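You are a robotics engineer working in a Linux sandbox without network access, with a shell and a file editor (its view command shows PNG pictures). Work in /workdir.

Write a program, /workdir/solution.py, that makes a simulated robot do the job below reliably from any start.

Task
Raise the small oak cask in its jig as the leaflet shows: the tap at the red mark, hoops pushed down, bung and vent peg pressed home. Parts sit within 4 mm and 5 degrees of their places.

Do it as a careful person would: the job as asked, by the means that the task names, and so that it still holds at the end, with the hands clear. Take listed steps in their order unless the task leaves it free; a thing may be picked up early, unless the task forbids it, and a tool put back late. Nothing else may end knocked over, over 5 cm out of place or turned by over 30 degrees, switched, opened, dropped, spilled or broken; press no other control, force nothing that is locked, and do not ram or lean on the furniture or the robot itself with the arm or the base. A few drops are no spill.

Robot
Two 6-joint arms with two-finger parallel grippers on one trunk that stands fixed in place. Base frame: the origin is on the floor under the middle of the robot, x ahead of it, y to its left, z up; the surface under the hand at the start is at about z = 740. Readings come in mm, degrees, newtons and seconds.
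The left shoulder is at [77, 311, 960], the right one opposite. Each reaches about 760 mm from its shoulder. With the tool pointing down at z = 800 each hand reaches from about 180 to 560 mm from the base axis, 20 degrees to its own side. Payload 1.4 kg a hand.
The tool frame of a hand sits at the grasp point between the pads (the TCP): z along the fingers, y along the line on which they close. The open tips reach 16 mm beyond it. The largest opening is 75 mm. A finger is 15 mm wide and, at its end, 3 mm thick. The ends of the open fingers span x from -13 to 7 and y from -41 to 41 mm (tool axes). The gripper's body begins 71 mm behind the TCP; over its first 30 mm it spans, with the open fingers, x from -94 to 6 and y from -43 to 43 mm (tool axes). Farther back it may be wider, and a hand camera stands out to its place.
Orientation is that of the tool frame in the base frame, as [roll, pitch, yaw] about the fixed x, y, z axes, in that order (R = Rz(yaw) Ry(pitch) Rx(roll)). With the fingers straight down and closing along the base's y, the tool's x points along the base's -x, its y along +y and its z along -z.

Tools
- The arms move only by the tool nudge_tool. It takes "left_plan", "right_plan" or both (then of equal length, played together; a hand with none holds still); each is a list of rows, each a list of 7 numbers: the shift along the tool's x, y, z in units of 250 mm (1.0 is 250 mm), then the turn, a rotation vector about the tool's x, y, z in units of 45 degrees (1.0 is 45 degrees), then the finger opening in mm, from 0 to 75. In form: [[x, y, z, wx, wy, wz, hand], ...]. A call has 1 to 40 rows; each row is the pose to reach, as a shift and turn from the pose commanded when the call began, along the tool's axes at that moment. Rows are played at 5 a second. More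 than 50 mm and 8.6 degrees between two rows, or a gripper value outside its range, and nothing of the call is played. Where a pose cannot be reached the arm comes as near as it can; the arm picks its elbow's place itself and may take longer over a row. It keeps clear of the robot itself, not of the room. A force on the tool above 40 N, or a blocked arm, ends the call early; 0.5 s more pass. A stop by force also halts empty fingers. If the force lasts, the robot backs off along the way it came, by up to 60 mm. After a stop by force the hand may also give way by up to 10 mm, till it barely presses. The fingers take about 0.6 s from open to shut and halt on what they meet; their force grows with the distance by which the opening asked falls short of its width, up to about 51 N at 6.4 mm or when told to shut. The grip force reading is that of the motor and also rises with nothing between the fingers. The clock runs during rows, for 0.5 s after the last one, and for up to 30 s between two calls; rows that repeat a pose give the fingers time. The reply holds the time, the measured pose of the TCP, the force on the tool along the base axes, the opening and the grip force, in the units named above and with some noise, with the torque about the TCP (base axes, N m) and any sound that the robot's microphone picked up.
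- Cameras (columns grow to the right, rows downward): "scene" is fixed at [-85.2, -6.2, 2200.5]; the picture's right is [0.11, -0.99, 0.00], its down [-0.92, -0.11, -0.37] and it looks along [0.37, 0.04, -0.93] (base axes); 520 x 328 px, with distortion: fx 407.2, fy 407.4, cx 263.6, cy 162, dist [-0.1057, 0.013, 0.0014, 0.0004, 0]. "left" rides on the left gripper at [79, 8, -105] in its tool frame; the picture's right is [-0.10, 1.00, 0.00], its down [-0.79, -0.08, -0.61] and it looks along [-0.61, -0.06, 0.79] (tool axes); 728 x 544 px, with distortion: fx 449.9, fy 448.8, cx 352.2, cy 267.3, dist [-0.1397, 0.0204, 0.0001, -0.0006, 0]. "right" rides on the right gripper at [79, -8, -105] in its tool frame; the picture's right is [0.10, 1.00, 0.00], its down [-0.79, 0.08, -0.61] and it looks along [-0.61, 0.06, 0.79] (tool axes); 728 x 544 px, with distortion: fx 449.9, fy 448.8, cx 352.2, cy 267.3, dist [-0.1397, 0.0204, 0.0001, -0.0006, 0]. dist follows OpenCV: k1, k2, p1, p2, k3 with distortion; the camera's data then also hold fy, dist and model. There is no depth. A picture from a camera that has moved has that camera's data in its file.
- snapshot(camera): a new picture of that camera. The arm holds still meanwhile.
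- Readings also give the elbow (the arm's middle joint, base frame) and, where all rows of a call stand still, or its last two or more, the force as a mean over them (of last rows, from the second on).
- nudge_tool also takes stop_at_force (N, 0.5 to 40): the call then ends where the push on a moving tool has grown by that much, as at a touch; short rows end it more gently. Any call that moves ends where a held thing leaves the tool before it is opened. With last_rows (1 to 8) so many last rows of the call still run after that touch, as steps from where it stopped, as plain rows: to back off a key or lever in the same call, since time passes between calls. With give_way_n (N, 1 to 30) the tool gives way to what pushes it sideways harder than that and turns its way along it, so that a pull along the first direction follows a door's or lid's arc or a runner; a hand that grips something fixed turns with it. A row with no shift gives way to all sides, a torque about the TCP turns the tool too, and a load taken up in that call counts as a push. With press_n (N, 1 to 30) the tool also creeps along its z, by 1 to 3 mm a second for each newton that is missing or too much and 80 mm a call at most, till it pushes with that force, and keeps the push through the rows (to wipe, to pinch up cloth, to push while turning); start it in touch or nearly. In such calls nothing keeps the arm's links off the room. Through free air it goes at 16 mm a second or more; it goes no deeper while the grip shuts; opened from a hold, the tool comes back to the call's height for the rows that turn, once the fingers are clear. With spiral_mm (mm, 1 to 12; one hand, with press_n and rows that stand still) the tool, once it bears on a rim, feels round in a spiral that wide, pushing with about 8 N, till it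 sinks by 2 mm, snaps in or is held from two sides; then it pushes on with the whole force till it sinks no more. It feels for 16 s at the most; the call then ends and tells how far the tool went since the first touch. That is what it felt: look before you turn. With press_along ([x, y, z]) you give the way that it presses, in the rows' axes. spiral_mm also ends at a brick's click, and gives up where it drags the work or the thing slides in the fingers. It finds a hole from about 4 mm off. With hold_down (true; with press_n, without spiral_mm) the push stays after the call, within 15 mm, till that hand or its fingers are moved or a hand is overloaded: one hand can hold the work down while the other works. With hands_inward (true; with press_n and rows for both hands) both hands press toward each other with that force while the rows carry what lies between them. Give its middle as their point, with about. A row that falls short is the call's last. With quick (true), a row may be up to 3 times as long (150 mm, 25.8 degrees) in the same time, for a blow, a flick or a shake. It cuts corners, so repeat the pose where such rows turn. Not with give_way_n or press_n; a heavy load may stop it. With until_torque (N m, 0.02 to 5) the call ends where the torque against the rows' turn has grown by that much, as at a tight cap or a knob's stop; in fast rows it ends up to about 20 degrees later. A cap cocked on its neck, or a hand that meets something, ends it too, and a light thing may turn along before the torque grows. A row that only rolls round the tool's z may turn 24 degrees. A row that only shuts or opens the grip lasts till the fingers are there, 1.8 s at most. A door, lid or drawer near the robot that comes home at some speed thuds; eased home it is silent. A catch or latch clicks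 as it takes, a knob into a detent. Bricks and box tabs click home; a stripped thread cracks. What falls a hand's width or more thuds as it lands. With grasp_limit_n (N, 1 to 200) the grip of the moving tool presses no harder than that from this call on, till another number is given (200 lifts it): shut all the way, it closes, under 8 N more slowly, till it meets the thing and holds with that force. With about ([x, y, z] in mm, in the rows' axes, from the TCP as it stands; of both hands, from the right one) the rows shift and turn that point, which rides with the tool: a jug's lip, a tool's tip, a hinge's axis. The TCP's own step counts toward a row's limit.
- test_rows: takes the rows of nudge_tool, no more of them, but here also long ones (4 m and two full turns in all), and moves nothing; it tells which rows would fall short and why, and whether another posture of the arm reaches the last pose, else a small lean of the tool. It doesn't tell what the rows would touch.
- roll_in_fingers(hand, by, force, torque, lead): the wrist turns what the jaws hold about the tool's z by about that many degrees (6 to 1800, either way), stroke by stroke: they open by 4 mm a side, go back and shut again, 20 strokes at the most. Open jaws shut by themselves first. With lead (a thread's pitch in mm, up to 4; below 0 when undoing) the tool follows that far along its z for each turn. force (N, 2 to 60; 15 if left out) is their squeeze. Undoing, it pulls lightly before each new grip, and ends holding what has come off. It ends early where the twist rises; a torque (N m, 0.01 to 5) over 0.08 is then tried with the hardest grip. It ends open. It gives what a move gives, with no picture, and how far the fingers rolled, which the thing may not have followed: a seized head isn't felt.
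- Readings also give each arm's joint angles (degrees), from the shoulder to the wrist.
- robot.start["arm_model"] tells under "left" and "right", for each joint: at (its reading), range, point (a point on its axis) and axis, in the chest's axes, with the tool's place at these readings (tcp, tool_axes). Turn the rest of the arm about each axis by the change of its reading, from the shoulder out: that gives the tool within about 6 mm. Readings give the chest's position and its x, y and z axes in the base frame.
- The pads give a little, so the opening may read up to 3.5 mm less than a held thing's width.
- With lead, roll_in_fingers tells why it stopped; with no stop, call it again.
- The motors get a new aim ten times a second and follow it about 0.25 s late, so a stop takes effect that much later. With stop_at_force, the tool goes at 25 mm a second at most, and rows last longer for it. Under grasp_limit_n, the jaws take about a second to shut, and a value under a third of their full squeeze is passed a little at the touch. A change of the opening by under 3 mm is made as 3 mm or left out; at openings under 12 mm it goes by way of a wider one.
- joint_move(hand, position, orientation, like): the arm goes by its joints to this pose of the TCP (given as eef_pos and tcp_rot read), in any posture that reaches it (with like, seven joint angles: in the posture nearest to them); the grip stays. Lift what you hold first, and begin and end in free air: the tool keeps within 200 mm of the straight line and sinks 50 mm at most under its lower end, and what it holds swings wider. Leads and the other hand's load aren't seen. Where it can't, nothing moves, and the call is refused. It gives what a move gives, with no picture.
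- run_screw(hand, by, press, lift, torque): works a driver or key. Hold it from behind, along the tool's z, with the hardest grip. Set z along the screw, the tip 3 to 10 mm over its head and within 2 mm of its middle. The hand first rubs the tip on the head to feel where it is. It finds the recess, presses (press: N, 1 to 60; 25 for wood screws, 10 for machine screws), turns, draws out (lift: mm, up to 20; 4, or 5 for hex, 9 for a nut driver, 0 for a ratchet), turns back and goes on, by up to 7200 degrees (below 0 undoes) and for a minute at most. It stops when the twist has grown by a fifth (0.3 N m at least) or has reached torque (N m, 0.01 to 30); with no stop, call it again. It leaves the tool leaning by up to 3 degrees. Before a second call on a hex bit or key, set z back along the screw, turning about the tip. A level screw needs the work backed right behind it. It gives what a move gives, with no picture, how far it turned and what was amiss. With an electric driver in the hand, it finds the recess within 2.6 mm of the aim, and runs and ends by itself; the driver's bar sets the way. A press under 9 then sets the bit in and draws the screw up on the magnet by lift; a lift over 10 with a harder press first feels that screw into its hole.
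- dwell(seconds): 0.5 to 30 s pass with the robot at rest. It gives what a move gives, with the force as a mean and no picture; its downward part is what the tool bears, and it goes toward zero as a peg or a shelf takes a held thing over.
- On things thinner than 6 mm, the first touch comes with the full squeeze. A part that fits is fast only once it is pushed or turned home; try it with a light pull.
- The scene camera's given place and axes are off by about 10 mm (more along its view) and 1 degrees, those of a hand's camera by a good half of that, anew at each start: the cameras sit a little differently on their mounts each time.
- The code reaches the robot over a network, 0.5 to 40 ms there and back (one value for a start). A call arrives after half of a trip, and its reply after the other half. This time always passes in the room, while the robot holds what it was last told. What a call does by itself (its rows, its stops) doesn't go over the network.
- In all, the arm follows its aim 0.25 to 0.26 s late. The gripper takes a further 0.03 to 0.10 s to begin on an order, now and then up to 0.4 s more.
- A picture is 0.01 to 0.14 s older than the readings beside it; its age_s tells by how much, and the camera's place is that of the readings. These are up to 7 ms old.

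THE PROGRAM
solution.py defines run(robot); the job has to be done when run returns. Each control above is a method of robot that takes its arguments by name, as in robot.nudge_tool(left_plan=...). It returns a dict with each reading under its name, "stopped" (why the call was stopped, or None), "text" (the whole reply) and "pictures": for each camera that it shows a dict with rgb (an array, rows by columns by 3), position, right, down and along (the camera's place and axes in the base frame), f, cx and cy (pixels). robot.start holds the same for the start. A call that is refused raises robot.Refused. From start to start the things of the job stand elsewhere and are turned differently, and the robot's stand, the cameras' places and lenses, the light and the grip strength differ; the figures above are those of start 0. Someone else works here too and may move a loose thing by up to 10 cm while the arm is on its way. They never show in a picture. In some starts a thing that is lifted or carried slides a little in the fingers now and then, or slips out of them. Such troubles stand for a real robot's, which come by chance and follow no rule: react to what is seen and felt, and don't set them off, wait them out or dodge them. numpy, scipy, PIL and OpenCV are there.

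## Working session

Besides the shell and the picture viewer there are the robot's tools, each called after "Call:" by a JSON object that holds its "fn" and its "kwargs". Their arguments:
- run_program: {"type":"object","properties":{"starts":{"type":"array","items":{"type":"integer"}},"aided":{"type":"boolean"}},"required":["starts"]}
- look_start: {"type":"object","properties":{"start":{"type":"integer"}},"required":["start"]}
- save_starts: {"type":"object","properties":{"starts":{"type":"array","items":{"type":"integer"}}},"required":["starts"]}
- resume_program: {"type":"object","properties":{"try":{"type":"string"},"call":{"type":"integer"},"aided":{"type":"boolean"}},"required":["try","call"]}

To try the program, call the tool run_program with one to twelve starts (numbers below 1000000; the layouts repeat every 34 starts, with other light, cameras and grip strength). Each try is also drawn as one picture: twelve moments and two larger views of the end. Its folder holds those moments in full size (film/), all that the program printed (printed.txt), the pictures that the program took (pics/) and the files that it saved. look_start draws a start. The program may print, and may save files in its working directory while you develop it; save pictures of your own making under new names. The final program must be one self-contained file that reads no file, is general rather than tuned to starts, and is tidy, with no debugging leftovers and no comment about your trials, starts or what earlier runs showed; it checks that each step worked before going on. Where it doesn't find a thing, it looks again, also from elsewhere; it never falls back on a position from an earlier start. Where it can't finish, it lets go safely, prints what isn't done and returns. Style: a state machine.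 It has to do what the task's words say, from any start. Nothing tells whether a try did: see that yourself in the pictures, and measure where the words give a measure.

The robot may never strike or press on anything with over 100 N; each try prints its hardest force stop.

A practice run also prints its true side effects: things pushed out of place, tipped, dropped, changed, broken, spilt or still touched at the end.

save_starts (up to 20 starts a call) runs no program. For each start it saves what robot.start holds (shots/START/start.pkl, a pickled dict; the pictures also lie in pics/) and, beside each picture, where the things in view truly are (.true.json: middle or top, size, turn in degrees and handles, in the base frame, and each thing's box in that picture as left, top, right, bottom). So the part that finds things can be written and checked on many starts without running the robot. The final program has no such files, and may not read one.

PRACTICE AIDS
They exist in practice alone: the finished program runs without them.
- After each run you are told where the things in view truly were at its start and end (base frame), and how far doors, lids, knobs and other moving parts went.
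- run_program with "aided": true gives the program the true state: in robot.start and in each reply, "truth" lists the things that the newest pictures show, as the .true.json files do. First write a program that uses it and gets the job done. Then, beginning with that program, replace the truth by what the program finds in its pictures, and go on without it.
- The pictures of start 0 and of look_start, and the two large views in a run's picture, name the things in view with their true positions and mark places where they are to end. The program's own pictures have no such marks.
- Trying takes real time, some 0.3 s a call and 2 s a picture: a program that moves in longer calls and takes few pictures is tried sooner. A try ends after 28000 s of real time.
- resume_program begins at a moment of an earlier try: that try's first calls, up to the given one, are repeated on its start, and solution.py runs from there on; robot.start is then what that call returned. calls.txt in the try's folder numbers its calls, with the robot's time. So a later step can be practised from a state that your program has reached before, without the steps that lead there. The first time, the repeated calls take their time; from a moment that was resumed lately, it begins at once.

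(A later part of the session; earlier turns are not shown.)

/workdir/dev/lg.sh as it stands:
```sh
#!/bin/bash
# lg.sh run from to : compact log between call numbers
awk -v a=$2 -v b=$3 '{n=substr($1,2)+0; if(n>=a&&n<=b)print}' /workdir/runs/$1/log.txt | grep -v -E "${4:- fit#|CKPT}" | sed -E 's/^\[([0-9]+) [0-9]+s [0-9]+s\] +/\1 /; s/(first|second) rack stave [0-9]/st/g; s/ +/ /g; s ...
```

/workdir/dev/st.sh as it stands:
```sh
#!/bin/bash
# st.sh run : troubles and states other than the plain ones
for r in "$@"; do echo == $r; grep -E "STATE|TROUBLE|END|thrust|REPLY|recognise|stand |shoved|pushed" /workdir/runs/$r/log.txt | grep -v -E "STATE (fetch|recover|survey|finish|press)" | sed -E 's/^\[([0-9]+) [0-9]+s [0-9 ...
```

Call:
{"fn": "run_program", "kwargs": {"starts": [0,5], "aided": true}}

```text
start 0: the program ran to its end; ended at 1828 s after 922 calls; force stops 0; side effects: none; picture: runs/047_start0/film.png
truly, at the start (base frame, mm): tap stave middle [304.0, -11.0, 821.0], turned -73.0 degrees; oak stave middle [332.0, -57.0, 821.0], turned -73.0 degrees; oak stave middle [347.0, -106.0, 821.0], turned -73.0 degrees; oak stave middle [361.0, -156.0, 821.0], turned -73.0 degrees; oak stave middle [376.0, -206.0, 821.0], turned -73.0 degrees; oak stave middle [452.0, 502.0, 821.0], turned -110.0 degrees; oak stave middle [434.0, 454.0, 821.0], turned -110.0 degrees; oak stave middle [417.0, 404.0, 821.0], turned -110.0 degrees; oak stave middle [398.0, 356.0, 821.0], turned -110.0 degrees; oak stave middle [379.0, 307.0, 821.0], turned -110.0 degrees; iron hoop middle [601.0, 271.0, 750.0], turned -75.0 degrees; iron hoop middle [625.0, 475.0, 750.0], turned -108.0 degrees; copper hoop middle [702.0, -276.0, 748.0], turned -114.0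 degrees; cask bottom middle [641.0, 84.0, 751.0], turned -83.0 degrees; cask head middle [581.0, -72.0, 750.0], turned -94.0 degrees; rubber bung middle [505.0, -397.0, 761.0], turned -121.0 degrees
truly, at the end (base frame, mm): tap stave middle [417.0, 92.0, 830.0], turned -91.0 degrees; oak stave middle [439.0, 56.0, 830.0], turned -55.0 degrees; oak stave middle [452.0, -10.0, 773.0], turned 157.0 degrees; oak stave middle [510.0, 32.0, 830.0], turned 19.0 degrees; oak stave middle [540.0, 55.0, 830.0], turned 55.0 degrees; oak stave middle [510.0, 149.0, 830.0], turned 161.0 degrees; oak stave middle [552.0, 91.0, 830.0], turned 90.0 degrees; oak stave middle [540.0, 126.0, 830.0], turned 126.0 degrees; oak stave middle [441.0, 128.0, 830.0], turned -127.0 degrees; oak stave middle [472.0, 150.0, 830.0], turned -164.0 degrees; iron hoop middle [490.0, 90.0, 765.0], turned -103.0 degrees; iron hoop middle [490.0, 91.0, 895.0], turned -131.0 degrees; copper hoop middle [490.0, 91.0, 855.0], turned -32.0 degrees; cask head middle [489.0, 91.0, 898.0], turned -70.0 degrees; rubber bung middle [482.0, 86.0, 906.0], turned -48.0 degrees; vent peg middle [449.0, 100.0, 785.0], turned 159.0 degrees
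END left 0 clock 1828.5

start 5: the program ran to its end; ended at 1975 s after 950 calls; force stops 0; side effects: none; picture: runs/047_start5/film.png
truly, at the start (base frame, mm): tap stave middle [394.0, -88.0, 821.0], turned -104.0 degrees; oak stave middle [395.0, -142.0, 821.0], turned -104.0 degrees; oak stave middle [382.0, -192.0, 821.0], turned -104.0 degrees; oak stave middle [369.0, -243.0, 821.0], turned -104.0 degrees; oak stave middle [356.0, -293.0, 821.0], turned -104.0 degrees; oak stave middle [461.0, 501.0, 821.0], turned -115.0 degrees; oak stave middle [439.0, 453.0, 821.0], turned -115.0 degrees; oak stave middle [418.0, 406.0, 821.0], turned -115.0 degrees; oak stave middle [395.0, 359.0, 821.0], turned -115.0 degrees; oak stave middle [372.0, 312.0, 821.0], turned -115.0 degrees; iron hoop middle [634.0, 276.0, 750.0], turned -106.0 degrees; iron hoop middle [646.0, 491.0, 750.0], turned -82.0 degrees; copper hoop middle [649.0, -265.0, 748.0], turned -98.0 degrees; cask bottom middle [655.0, 110.0, 751.0], turned -91.0 degrees; cask head middle [567.0, -63.0, 750.0], turned -120.0 degrees; rubber bung middle [383.0, -389.0, 761.0], turned -125.0 degrees
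truly, at the end (base frame, mm): tap stave middle [414.0, 91.0, 830.0], turned -91.0 degrees; oak stave middle [508.0, 31.0, 830.0], turned 19.0 degrees; oak stave middle [439.0, 55.0, 830.0], turned -55.0 degrees; oak stave middle [471.0, 31.0, 830.0], turned -17.0 degrees; oak stave middle [539.0, 53.0, 830.0], turned 53.0 degrees; oak stave middle [509.0, 148.0, 830.0], turned 161.0 degrees; oak stave middle [539.0, 126.0, 830.0], turned 125.0 degrees; oak stave middle [440.0, 127.0, 830.0], turned -127.0 degrees; oak stave middle [551.0, 90.0, 830.0], turned 90.0 degrees; oak stave middle [472.0, 149.0, 830.0], turned -163.0 degrees; iron hoop middle [490.0, 90.0, 765.0], turned -131.0 degrees; iron hoop middle [489.0, 90.0, 895.0], turned -124.0 degrees; copper hoop middle [489.0, 90.0, 855.0], turned -29.0 degrees; cask head middle [489.0, 89.0, 903.0], turned -136.0 degrees; rubber bung middle [489.0, 89.0, 914.0], turned -19.0 degrees; vent peg middle [488.0, 89.0, 935.0], turned -99.0 degrees
END left 0 clock 1974.8
```

```bash
cd /workdir/dev; ./st.sh 047_start0 047_start5; grep DONE ../runs/047_start0/log.txt | cut -c1-150; cat /tmp/a.txt
```

```text
== 047_start0
91 STATE arrange
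546 TROUBLE place 1 Trouble('the st has not gone into the groove')
756 TROUBLE place 1 Trouble('the head has not gone inside the rim')
831 thrust -15.00 (([-1.8, -0.6, 164.8]), ([0.1, 0.1]), 40.1) False [0. -0.6 1.]
832 REPLY nudge_tool None ['heard: snap']
832 thrust -24.00 (([-1.2, -1.2, 161.2]), ([0.2, 0.2]), 40.0) True [0.4 -0.1 2.]
910 thrust -15.00 (([0.2, -1.3, 184.1]), ([-0.2, -0.2]), 19.9) False [0.8 -0.2 3.2]
911 thrust -24.00 (([0.7, -3.8, 182.7]), ([-0.3, 0.]), 19.8) False [0.2 -0.4 1.8]
912 REPLY nudge_tool stopped in row 15 (right hand): the arm was blocked; the commanded pose is now the measured one []
912 thrust -31.00 (([-1.1, -3.8, 174.6]), ([0.1, 0.7]), 19.9) False [-3.3 -4.7 6.6]
913 REPLY nudge_tool stopped in row 16 (right hand): the arm was blocked (hand on something outside); the commanded pose is now the measured one []
913 thrust -37.00 (([-43.1, -36.9, 104.1]), ([11.2, 9.6]), 19.8) False [1. 0.6 3.3]
922 END []
== 047_start5
90 STATE arrange
533 pushed 0 42 66 0.70
543 pushed 3 82.00 63 0.20
603 TROUBLE place 1 Trouble('the copper hoop has not gone over the staves')
649 TROUBLE place 2 Trouble('the copper hoop has not gone over the staves')
694 TROUBLE place 3 Trouble('the copper hoop has not gone over the staves')
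701 STATE search
714 recognise True 3 8 [573.9 -302. 747.6] tilt 0.97 z [-0. 0. 1.] x [1. -0. 0.] ('copper hoop', ([11., 10., 0.]), -102.0, 0)
720 recognise True 5 1 [572.6 -301.4 749.7] tilt 0.66 z [0. 0. 1.] x [1. -0. -0.] ('copper hoop', ([12., 9., -2.]), -102.0, 0)
731 pushed 0 42 66 0.70
742 pushed 3 80.50 63 0.20
898 thrust -15.00 (([-0.7, -0.2, 164.6]), ([-0.1, -0.2]), 70.2) False [0.9 1.4 0.2]
899 REPLY nudge_tool None ['heard: snap']
899 thrust -24.00 (([-1.4, 0.4, 161.9]), ([0. , 0.1]), 70.3) True [-1. -0.2 1.7]
942 thrust -15.00 (([1. , -1.6, 180.4]), ([-0.3, 0.]), -10.2) False [1.4 0.7 3.]
943 REPLY nudge_tool None ['heard: snap']
943 thrust -24.00 (([0.5, -2.1, 176.6]), ([-0. , 0.2]), -10.1) True [0. 0.7 2.4]
950 END []
[91 200s 16s] DONE first iron hoop jig ('iron hoop', array([-2.,  2.,  0.]), -101.0, 0) ----------
[104 225s 17s] DONE bottom None ('cask bottom', array([-4.,  3., -4.]), -45.0, 0) ----------
[135 277s 19s] DONE bottom jig ('cask bottom', array([-3.,  2.,  0.]), -90.0, 0) ----------
[169 342s 24s] DONE first rack stave 0 jig ('tap stave', array([-2.,  4.,  0.]), -91.0, 2) 2---------
[208 427s 30s] DONE first rack stave 4 jig ('oak stave', array([-3.,  3., -0.]), 53.0, 4) 1---4-----
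[242 499s 36s] DONE second rack stave 3 jig ('oak stave', array([-2.,  2.,  0.]), -125.0, 0) 6---1----0
[275 558s 41s] DONE second rack stave 4 jig ('oak stave', array([-3.,  0.,  0.]), -162.0, 0) 5---1---00
[308 622s 45s] DONE second rack stave 1 jig ('oak stave', array([-4.,  3., -0.]), 90.0, 0) 4---20--00
[340 680s 49s] DONE second rack stave 2 jig ('oak stave', array([-2.,  4.,  0.]), 127.0, 1) 3---001-00
[375 746s 53s] DONE second rack stave 0 jig ('oak stave', array([-3.,  2., -0.]), 162.0, 0) 4---002000
[415 825s 58s] DONE first rack stave 1 jig ('oak stave', array([ 1., -0., -0.]), -53.0, 0) 60--000000
[454 905s 63s] DONE first rack stave 3 jig ('oak stave', array([ 1., -1.,  0.]), 18.0, 0) 50-0100000
[606 1167s 78s] DONE first rack stave 2 jig ('oak stave', array([36.,  1.,  1.]), 20.0, 1) 57-1000000
[662 1295s 83s] DONE copper hoop jig ('copper hoop', array([-3.,  2.,  0.]), -32.0, 0) 00-0000000
[697 1365s 90s] DONE second iron hoop jig ('iron hoop', array([-3.,  2.,  0.]), -144.0, 0) 00-0000000
[794 1569s 118s] DONE head jig ('cask head', array([-1.,  3., -0.]), -82.0, 2) 00-0001000
[837 1655s 122s] DONE bung jig ('rubber bung', array([-3.,  2.,  0.]), -50.0, 2) 00-0000000
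[920 1818s 131s] DONE peg jig None 99-9999999
27 0 True (180, 110) [ 313. -128.] rE20=>l20>8(0.5) 5
10 6 False (180, 90) [327. 175.] . . rE20=>l30>7(1.5) 14
0 6 False (0, 90) [379. 524.] . lE0=>r50>8(0.8) 10
31 1 False (0, 90) [ 306. -206.] . . . . . . . . . . rE0=>l20>1(0.7) 55
31 9 False (180, 90) [ 361. -301.] . rE0=>l20>9(0.7) 12
11 7 False (0, 90) [620. 400.] . . shift . rE0=>l20>1(0.7) 28
24 2 False (108, 90) [548. 443.] SHOVE SHOVE SHOVE SHOVE SHOVE SHOVE SHOVE SHOVE SHOVE SHOVE SHOVE SHOVE SHOVE SHOVE SHOVE SHOVE 104
25 5 False (180, 90) [270. 239.] . . . lE0=>r40>2(1.0) 24
31 4 False (108, 90) [297. 190.] . . . . . . . lB21=>r40>9(0.5) 35
23 2 False (0, 90) [717.  98.] SHOVE SHOVE NOSHOVE 14
21 4 False (0, 90) [367.  52.] . . . . . . . rE10=>l40>2(1.0) 43
11 5 False (-108, 90) [651. 392.] SHOVE SHOVE SHOVE SHOVE SHOVE SHOVE SHOVE SHOVE SHOVE SHOVE SHOVE SHOVE SHOVE SHOVE SHOVE SHOVE 85
12 3 False (180, 90) [342. 559.] . . lE0=>r40>3(0.8) 17
15 3 False (180, 90) [ 303. -100.] . lE10=>r50>4(1.0) 11
1 0 True (180, 110) [490. -97.] rE0=>l30>9(1.5) 5
3 3 False (108, 90) [498. 458.] SHOVE . . . . lB21=>r40>9(0.6) 26
1 8 False (180, 90) [ 351. -373.] . rE10=>l50>9(0.7) 10
33 8 False (0, 90) [276. 499.] . . . . lE0=>r50>8(0.7) 22
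17 7 False (0, 90) [422. 625.] lE10=>r50>8(1.1) 5
28 2 False (108, 90) [344.  64.] rB21=>l50>5(0.6) 5
11 8 False (0, 90) [ 285. -260.] . rE20=>l40>1(1.1) 9
23 2 False (0, 90) [549. 294.] . . . . . . . . . lE10=>r50>9(1.0) 49
14 9 False (-108, 90) [531. 501.] SHOVE SHOVE SHOVE SHOVE SHOVE SHOVE SHOVE SHOVE SHOVE SHOVE SHOVE SHOVE SHOVE SHOVE SHOVE SHOVE 69
15 5 False (0, 90) [ 539. -196.] . . . . . rE10=>l30>2(1.0) 30
8 7 False (108, 90) [596. 329.] . . shift rB18=>l30>8(0.6) 15
28 5 False (0, 90) [519. 493.] . . . . . lE0=>r50>8(1.2) 29
14 2 False (0, 90) [552. 244.] . . . lE10=>r50>8(1.1) 22
26 9 False (180, 90) [ 319. -220.] . SHOVE SHOVE . . rE0=>l20>9(1.1) 29
33 0 True (0, 90) [323.  57.] rE0=>l20>0(0.9) 5
4 1 False (108, 90) [252. -85.] . . rB18=>l40>6(0.5) 13
29 7 False (-108, 90) [350. 431.] . lB21=>r40>2(0.5) 7
6 1 False (180, 90) [ 532. -224.] . . . . . rE10=>l40>6(1.0) 32
9 6 False (-108, 90) [363. -92.] . . . rB21=>l30>3(0.9) 15
22 8 False (0, 90) [268. 614.] . . . . lE0=>r50>8(0.8) 22
17 5 False (180, 90) [318. 170.] . lE0=>r40>3(1.0) 13
15 8 False (0, 90) [316. 476.] . lE0=>r50>9(0.7) 10
6 6 False (0, 90) [306. 417.] . . . . . lE0=>r50>9(0.7) 28
8 1 False (180, 90) [ 619. -155.] SHOVE . . . . . . rE0=>l30>9(1.2) 42
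31 1 False (0, 90) [ 440. -424.] . . rE0=>l20>2(0.8) 16
15 9 False (108, 90) [ 507. -262.] . rB21=>l30>8(0.6) 7
```

View /workdir/runs/047_start0/film.png

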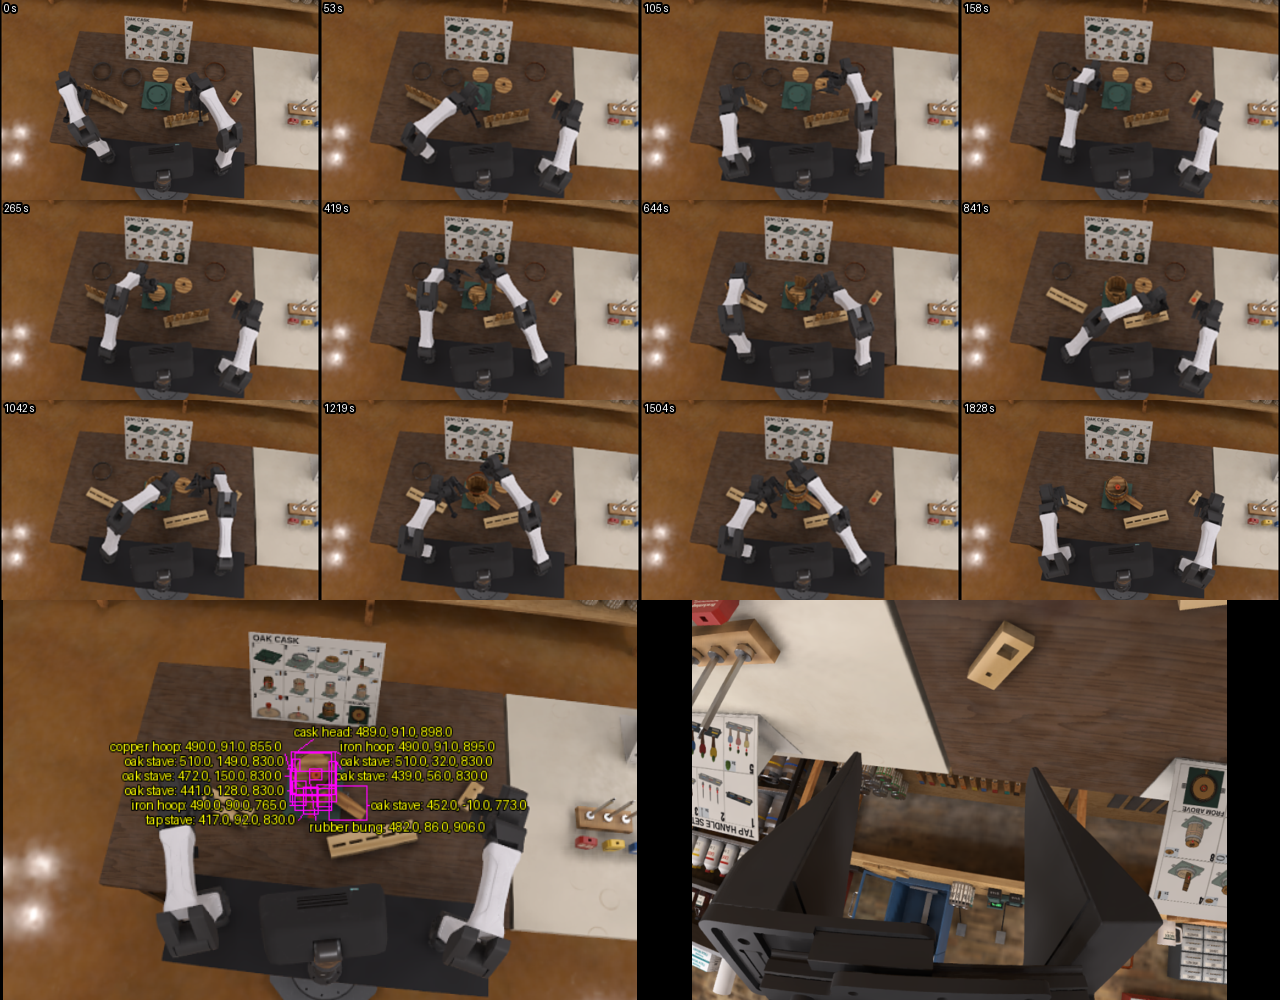

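```bash
cd /workdir/dev; ./lg.sh 047_start0 454 625 " fit#|CKPT|steer" 130; ls -la --time-style=full-iso ../runs/047_start0/ckpt_0061.pkl ../runs/047_start0/log.txt ../runs/047_start5/log.txt 2>/dev/null
```

```text
454 DONE st jig ('oak stave', array([1., -1., 0.]), 18.0, 0) 50-0100000
454 STATE fetch st left pinch 0 lean 40 from None slot 2
457 locate st True
460 locate st True
463 reached st left lean 40 skew 0 err [1.4 -0.2 -1.4]
464 shut 7.80
466 picked st left w 7.50 q [-51.5 25.1 78.4 37.8 12.6 15.6]
467 watch from [-55. -235.6 96.1]
471 locate st True 2 [38.5 -2.6 30.6] [-0. -1.2 -0.]
475 locate st True 2 [15.9 1. 26.1] [0.2 -0.2 -0.3]
478 locate st True 2 [17.9 2.1 28.1] [1.4 -2.6 0.9]
482 locate st True 2 [8.7 0.5 23.5] [-0.3 -1.2 0.3]
483 bear [0. 0. -1.2] -> 2 [7.2 1.5 22.1] [0.3 -0.1 0.] w 7.50
484 bear [-0.5 0. -1.6] -> 2 [4.1 2.3 22.1] [0.3 -0.3 -0.5] w 7.50
485 bear [-0.9 0. -1.6] -> 2 [0.2 2.3 22.] [0.3 0.1 -0.3] w 7.80
486 bear [-0.3 0. -3.] -> 2 [1. 2. 21.7] [0.2 -0.1 -0.4] w 7.80
487 bear [-1.4 0. -1.6] -> 2 [-0.3 2.4 22.] [-0.2 0.2 -0.3] w 7.80
488 bear [-0.3 0. -3.] -> 2 [1.7 2.1 22.1] [-0.1 -0. -0.3] w 7.80
489 bear [-1.4 0. -2.] -> 2 [-0.5 2.4 22.1] [0.7 0.3 -0.] w 7.80
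490 bear [-0.3 0. -4.] -> 2 [1. 1.5 21.7] [0.7 -0.1 -0.1] w 7.80
494 locate st True 2 [13.7 -0.5 25.9] [-0.4 -2.5 -0.5]
498 locate st True 2 [12.4 0.7 25.7] [0.4 -1.3 -0.4]
502 locate st True 2 [2.4 0.8 29.2] [-0.1 0.5 -0.1]
503 bear [0. 0. -1.2] -> 2 [3.5 2.4 28.4] [0.8 0.5 0.] w 7.50
504 bear [0. 0. -1.2] -> 2 [4.4 2.2 28.6] [0.4 0.4 0.] w 7.50
505 bear [-0.5 0. -1.6] -> 2 [-3.1 2.6 20.8] [0.3 0.6 0.1] w 7.50
506 bear [-0.9 0. -1.6] -> 2 [-10.2 1.3 20.] [-0.1 1.4 0.5] w 7.50
511 locate st True 2 [8.1 -0.2 24.7] [-0. 0.2 0.3]
512 bear [0. 0. -1.2] -> 2 [8.6 -0.9 19.2] [-0.3 0.3 0.] w 7.50
513 bear [-0.5 0. -1.6] -> 2 [6. -0.8 19.5] [-0.2 0.2 -0.3] w 7.50
514 bear [-0.9 0. -1.6] -> 2 [0.5 -1.2 19.5] [-0.1 0.8 0.1] w 7.50
515 bear [-0.3 0. -3.] -> 2 [1.1 -1.4 19.2] [-0.2 0.6 -0.] w 7.50
516 bear [-1.4 0. -1.6] -> 2 [-9.2 -1.7 18.6] [-0.1 2.1 0.5] w 7.50
521 locate st True 2 [11.9 4.2 25.3] [1.7 0.2 -0.]
524 locate st True 2 [11.4 0. 25.] [-0. 0.7 0.2]
525 bear [0. 0. -1.2] -> 2 [10.6 -1. 17.8] [-0.3 0.6 0.] w 7.50
526 bear [0. 0. -1.2] -> 2 [11. -0.1 17.8] [0.1 0.5 0.1] w 7.50
527 bear [-0.5 0. -1.6] -> 2 [7.3 0. 20.6] [0.1 0.5 -0.3] w 7.50
528 bear [-0.9 0. -1.6] -> 2 [5.9 0.3 20.4] [0.2 0.6 -0.] w 7.50
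529 bear [-0.3 0. -3.] -> 2 [6.7 -0.1 20.3] [0.1 0.3 0.] w 7.50
530 bear [-1.4 0. -1.6] -> 2 [-5.2 -0.8 20.6] [0.3 2.1 0.6] w 7.50
535 locate st True 2 [17.5 3.8 28.] [0.7 0.1 -0.]
539 locate st True 2 [17.4 -0.1 28.] [-0.4 0.2 0.1]
540 bear [0. 0. -1.2] -> 2 [16.3 0.7 16.8] [0.1 0.2 0.1] w 7.50
541 bear [0. 0. -1.2] -> 2 [17.1 1.4 11.9] [0.2 -0.1 0.1] w 7.50
542 bear [0.1 0. -1.] -> 2 [14.8 2.1 8.4] [0.1 -0.2 0.] w 7.50
543 bear [0.1 0. -1.] -> 2 [14.8 2.7 7.5] [0.4 -0.4 0.2] w 7.50
544 bear [0.6 0. -2.5] -> 2 [17.6 1.6 7.1] [0.3 -0.6 0.] w 7.50
546 TROUBLE place 1 Trouble('the st has not gone into the groove')
546 STATE recover
548 watch from [-56.7 -238.5 97.1]
552 locate st True 2 [24.8 1.6 32.] [-0.1 2.3 -0.2]
556 locate st True 2 [18.1 3.8 28.5] [1.2 -0.4 0.]
560 locate st True 2 [4.6 2.9 21.7] [1.8 0. -0.8]
564 locate st True 2 [13.2 0.2 26.2] [0.6 -0.9 -0.1]
568 locate st True 2 [7.9 -1.3 25.] [0.1 -0.2 0.1]
569 bear [0. 0. -1.2] -> 2 [7. -5.5 14.2] [-1.2 0. -0.3] w 7.50
570 bear [0. 0. -1.2] -> 2 [5.8 -6.3 6.1] [-1.2 0. -0.1] w 7.50
571 bear [0.1 0. -1.] -> 2 [5. -1.7 4.7] [-0.4 -0.3 -0.8] w 7.50
575 locate st True 2 [10.1 -7.1 24.7] [-3.2 -1.7 1.3]
578 locate st True 2 [12.1 0.1 25.5] [0. -3. -0.3]
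582 locate st True 2 [-0.3 -1. 30.2] [-0.3 -0.2 -0.2]
583 bear [0. 0. -1.2] -> 2 [0. -5.3 15.] [-0.9 0.2 -0.1] w 7.50
584 bear [0. 0. -1.2] -> 2 [0.5 -1.1 11.9] [-0.1 0. 0.1] w 7.50
585 bear [0.1 0. -1.] -> 2 [-1.1 -0.1 11.7] [0.2 -0.2 -0.5] w 7.50
589 locate st True 2 [13.2 2.8 25.8] [0.2 -2.1 0.3]
592 locate st True 2 [14.9 3.4 26.9] [0.2 -2.8 0.4]
595 locate st True 2 [14.4 3.5 26.5] [0.6 -2.3 0.7]
596 bear [0. 0. -1.2] -> 2 [-0.1 -6.3 16.2] [-0.8 0.2 -0.2] w 7.50
597 bear [0. 0. -1.2] -> 2 [-2.9 -8.2 7.6] [-1.3 0.5 0.] w 7.50
598 bear [0.1 0. -1.] -> 2 [-2.1 -4.2 3.3] [-0.7 -0.3 -0.2] w 7.50
599 bear [0.1 0. -1.] -> 2 [-4.2 -0.9 2.3] [0. 0. -0.] w 7.50
605 locate st True 2 [-0. 0.1 -0.7] [-1. -0.9 0.]
606 DONE st jig ('oak stave', array([36., 1., 1.]), 20.0, 1) 57-1000000
607 watch from [-79. -30.1 281.8]
609 leans [6.2 5.6 0. 0.8 0. 0. 0.6 0.6 1. 1.4] 57-1000000
609 STATE fetch copper hoop right pinch lean 45 from None slot None
612 locate copper hoop True
615 locate copper hoop True
616 reached copper hoop right lean 45 skew 0 err [-1. -0. -0.1]
617 shut 1.80
619 picked copper hoop right w 1.80 q [0.5 59. 55.7 22.8 19.2 23.5]
622 watch from [-216.2 73.2 123.8]
-rw-r--r-- 1 agent agent  29049 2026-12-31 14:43:07.361725372 +0000 ../runs/047_start0/ckpt_0061.pkl
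-rw-r--r-- 1 agent agent 105886 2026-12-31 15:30:35.325974568 +0000 ../runs/047_start0/log.txt
-rw-r--r-- 1 agent agent  87854 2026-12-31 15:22:08.533956045 +0000 ../runs/047_start5/log.txt
```

```bash
cd /workdir/dev; ls -la --time-style=full-iso ../runs/047_start*/ckpt_* | awk '{print $7,$9}' | cut -c1-8,19- | tr '\n' ' ' | sed 's/..\/runs\/047_//g'; echo; cat show.py; grep -E "^\[(48[0-2]|50[0-2]|52[2-4]|56[6-8]|59[3-5]|60[0-6]) " ../runs/047_start0/log.txt | cut -c1-260
```

```text
14:43:07 start0/ckpt_0061.pkl 14:43:56 start0/ckpt_0091.pkl 14:44:12 start0/ckpt_0104.pkl 14:44:57 start0/ckpt_0135.pkl 14:46:05 start0/ckpt_0169.pkl 14:47:33 start0/ckpt_0208.pkl 14:48:53 start0/ckpt_0242.pkl 14:50:00 start0/ckpt_0275.pkl 14:51:09 start0/ckpt_0308.pkl 14:52:12 start0/ckpt_0340.pkl 14:53:32 start0/ckpt_0375.pkl 14:55:15 start0/ckpt_0415.pkl 14:56:56 start0/ckpt_0454.pkl 15:05:33 start0/ckpt_0606.pkl 15:09:30 start0/ckpt_0662.pkl 15:10:54 start0/ckpt_0697.pkl 15:17:40 start0/ckpt_0794.pkl 15:21:16 start0/ckpt_0837.pkl 15:30:09 start0/ckpt_0920.pkl 14:43:06 start5/ckpt_0061.pkl 14:43:52 start5/ckpt_0090.pkl 14:44:12 start5/ckpt_0105.pkl 14:44:54 start5/ckpt_0135.pkl 14:46:04 start5/ckpt_0169.pkl 14:47:36 start5/ckpt_0209.pkl 14:49:05 start5/ckpt_0247.pkl 14:50:18 start5/ckpt_0281.pkl 14:51:34 start5/ckpt_0314.pkl 14:52:45 start5/ckpt_0346.pkl 14:53:48 start5/ckpt_0377.pkl 14:55:02 start5/ckpt_0411.pkl 14:56:25 start5/ckpt_0446.pkl 14:58:02 start5/ckpt_0487.pkl 14:59:34 start5/ckpt_0523.pkl 15:08:34 start5/ckpt_0721.pkl 15:10:42 start5/ckpt_0783.pkl 15:12:19 start5/ckpt_0820.pkl 15:14:25 start5/ckpt_0860.pkl 15:18:17 start5/ckpt_0904.pkl 15:22:02 start5/ckpt_0948.pkl 
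from off import *
r=Run(sys.argv[1]); ks=[]
for a in sys.argv[2:]:
    if a.startswith('-'): continue
    ks+=list(range(int(a.split(':')[0]),int(a.split(':')[1]))) if ':' in a else [int(a)]
o=dict(a[1:].split('=') for a in sys.argv[2:] if a.startswith('-'))
sc=float(o.get('s',1)); crop=tuple(map(int,o['c'].split(','))) if 'c' in o else None
ims=[im[:int(440*sc)] if not crop else im for k in ks for im in r.show(k,sc,crop,not o.get('b'))]
sheet(ims,'/workdir/pics/a.png',int(o.get('n',2)),None,float(o.get('z',1)))
[480 957s 66s]   steer [-0.5  0.8 -0.2]
[482 958s 66s]  fit#221 align ['482_right'] jig 0.89/0.82/65 first iron hoop 0.80/0.00/11 [ 0.1  0.   0.1 -0.1  0.   0. ]
[482 958s 66s]  fit#222 locate ['482_right'] jig 0.88/0.82/65 first iron hoop 0.80/0.00/11 first rack stave 2 0.83/0.61/26 [-1.1  1.3 -0.9 -0.4  0.2  0.2] [-0.2 -0.1  0.1  0.  -0.1 -0.1]
[482 958s 66s]  fit#223 locate ['482_right'] jig 0.89/0.82/65 first iron hoop 0.69/0.00/6 first rack stave 2 0.84/0.78/28 [ 1.6 -0.6  2.9  1.   0.3 -0.8] [-0.1  0.1 -0.2  0.1 -0.1 -0. ]
[482 958s 66s]   locate first rack stave 2 True 2 [ 8.7  0.5 23.5] [-0.3 -1.2  0.3]
[500 991s 67s]   steer [-2.4  2.2  2.5]
[502 992s 68s]  fit#230 align ['502_right'] jig 0.89/0.81/65 first iron hoop 0.80/0.00/11 [-0.1  0.1 -0.  -0.1 -0.1 -0.1]
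[502 992s 68s]  fit#231 locate ['502_right'] jig 0.89/0.80/65 first iron hoop 0.81/0.00/11 first rack stave 2 0.69/0.62/32 [ 0.4  0.8  0.2 -0.1  0.5  0.1] [-0.  -0.6  0.4  0.   0.1  0. ]
[502 992s 68s]  fit#232 locate ['502_right'] jig 0.89/0.81/65 first iron hoop 0.80/0.00/11 first rack stave 2 0.60/0.58/30 [ 2.9  1.2  2.8  0.5  0.2 -0. ] [-0.  -0.2  0.1  0.   0.   0. ]
[502 992s 68s]   locate first rack stave 2 True 2 [ 2.4  0.8 29.2] [-0.1  0.5 -0.1]
[522 1029s 69s]   steer [-1.  -0.1 -1.1]
[524 1031s 69s]  fit#239 align ['524_right'] jig 0.88/0.83/65 first iron hoop 0.70/0.00/6 [-0.1  0.2 -0.1 -0.  -0.1 -0. ]
[524 1031s 70s]  fit#240 locate ['524_right'] jig 0.88/0.82/65 first iron hoop 0.69/0.00/6 first rack stave 2 0.87/0.66/32 [ 0.6  0.2  0.6 -0.4 -0.1  0.3] [-0.1 -0.4  0.5 -0.2  0.1  0. ]
[524 1031s 70s]  fit#241 locate ['524_right'] jig 0.88/0.82/65 first iron hoop 0.73/0.00/7 first rack stave 2 0.81/0.56/38 [ 2.2  2.9  3.  -0.9  2.2  0.6] [-0.2 -0.3  0.3 -0.1  0.  -0. ]
[524 1031s 70s]   locate first rack stave 2 True 2 [11.4  0.  25. ] [-0.   0.7  0.2]
[566 1103s 74s]   steer [ 0.5 -2.4 -0.7]
[568 1104s 74s]  fit#261 align ['568_right'] jig 0.89/0.84/65 first iron hoop 0.81/0.00/11 [-0.1 -0.1  0.  -0.1 -0.1 -0.1]
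[568 1104s 74s]  fit#262 locate ['568_right'] jig 0.89/0.84/64 first iron hoop 0.69/0.00/6 first rack stave 2 0.77/0.56/20 [ 1.  -1.2  1.1 -0.  -0.5 -0.2] [-0.1  0.4  0.  -0.2 -0.  -0.1]
[568 1104s 74s]  fit#263 locate ['568_right'] jig 0.89/0.84/65 first iron hoop 0.81/0.00/11 first rack stave 2 0.83/0.55/30 [ 0.9 -1.8  1.6  1.6 -1.9  1.2] [ 0.2 -0.1  0.  -0.   0.   0.2]
[568 1104s 74s]   locate first rack stave 2 True 2 [ 7.9 -1.3 25. ] [ 0.1 -0.2  0.1]
[593 1148s 77s]   steer [ 0.5  0.  -1. ]
[595 1149s 77s]  fit#279 align ['595_right'] jig 0.88/0.85/65 first iron hoop 0.81/0.00/11 [ 0.  -0.4  0.3  0.1  0.1 -0. ]
[595 1149s 77s]  fit#280 locate ['595_right'] jig 0.90/0.85/64 first iron hoop 0.81/0.00/11 first rack stave 2 0.67/0.64/31 [-1.3  0.2 -0.8 -0.1  0.3  0.1] [-0.3  0.8 -0.3 -0.2 -0.1 -0.2]
[595 1149s 78s]  fit#281 locate ['595_right'] jig 0.89/0.85/65 first iron hoop 0.66/0.00/5 first rack stave 2 0.90/0.80/33 [-1.6 -6.7  0.   1.2 -0.6 -1.9] [-0.1  0.6 -0.3  0.  -0.1 -0.1]
[595 1149s 78s]   locate first rack stave 2 True 2 [14.4  3.5 26.5] [ 0.6 -2.3  0.7]
[605 1165s 78s]  fit#282 align ['605_right'] jig 0.69/0.66/65 first iron hoop 0.49/0.00/11 [-0.2 -0.7  0.4 -0.   0.1 -0. ]
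[605 1165s 78s]  fit#283 locate ['605_right'] jig 0.69/0.66/64 first iron hoop 0.44/0.00/9 first rack stave 2 0.49/0.59/21 [-0.   0.1 -0.7 -1.  -0.9  0. ] [-0.3 -0.8  0.7 -0.1  0.1 -0.1]
[605 1165s 78s]  fit#284 locate ['605_right'] jig 0.70/0.66/65 first iron hoop 0.52/0.00/7 first rack stave 2 0.40/0.55/13 [-0.1 -0.2 -1.4 -1.3 -2.7 -0.7] [-0.  -0.1  0.1 -0.  -0.   0.1]
[605 1165s 78s]   locate first rack stave 2 True 2 [-0.   0.1 -0.7] [-1.  -0.9  0. ]
[606 1167s 78s] CKPT choose
[606 1167s 78s] DONE first rack stave 2 jig ('oak stave', array([36.,  1.,  1.]), 20.0, 1) 57-1000000
```

```bash
cd /workdir/dev; python show.py 047_start0 222 231 240 262 280 283 -s=1.6 -c=520,620 -n=3
```

```text
(no output)
```

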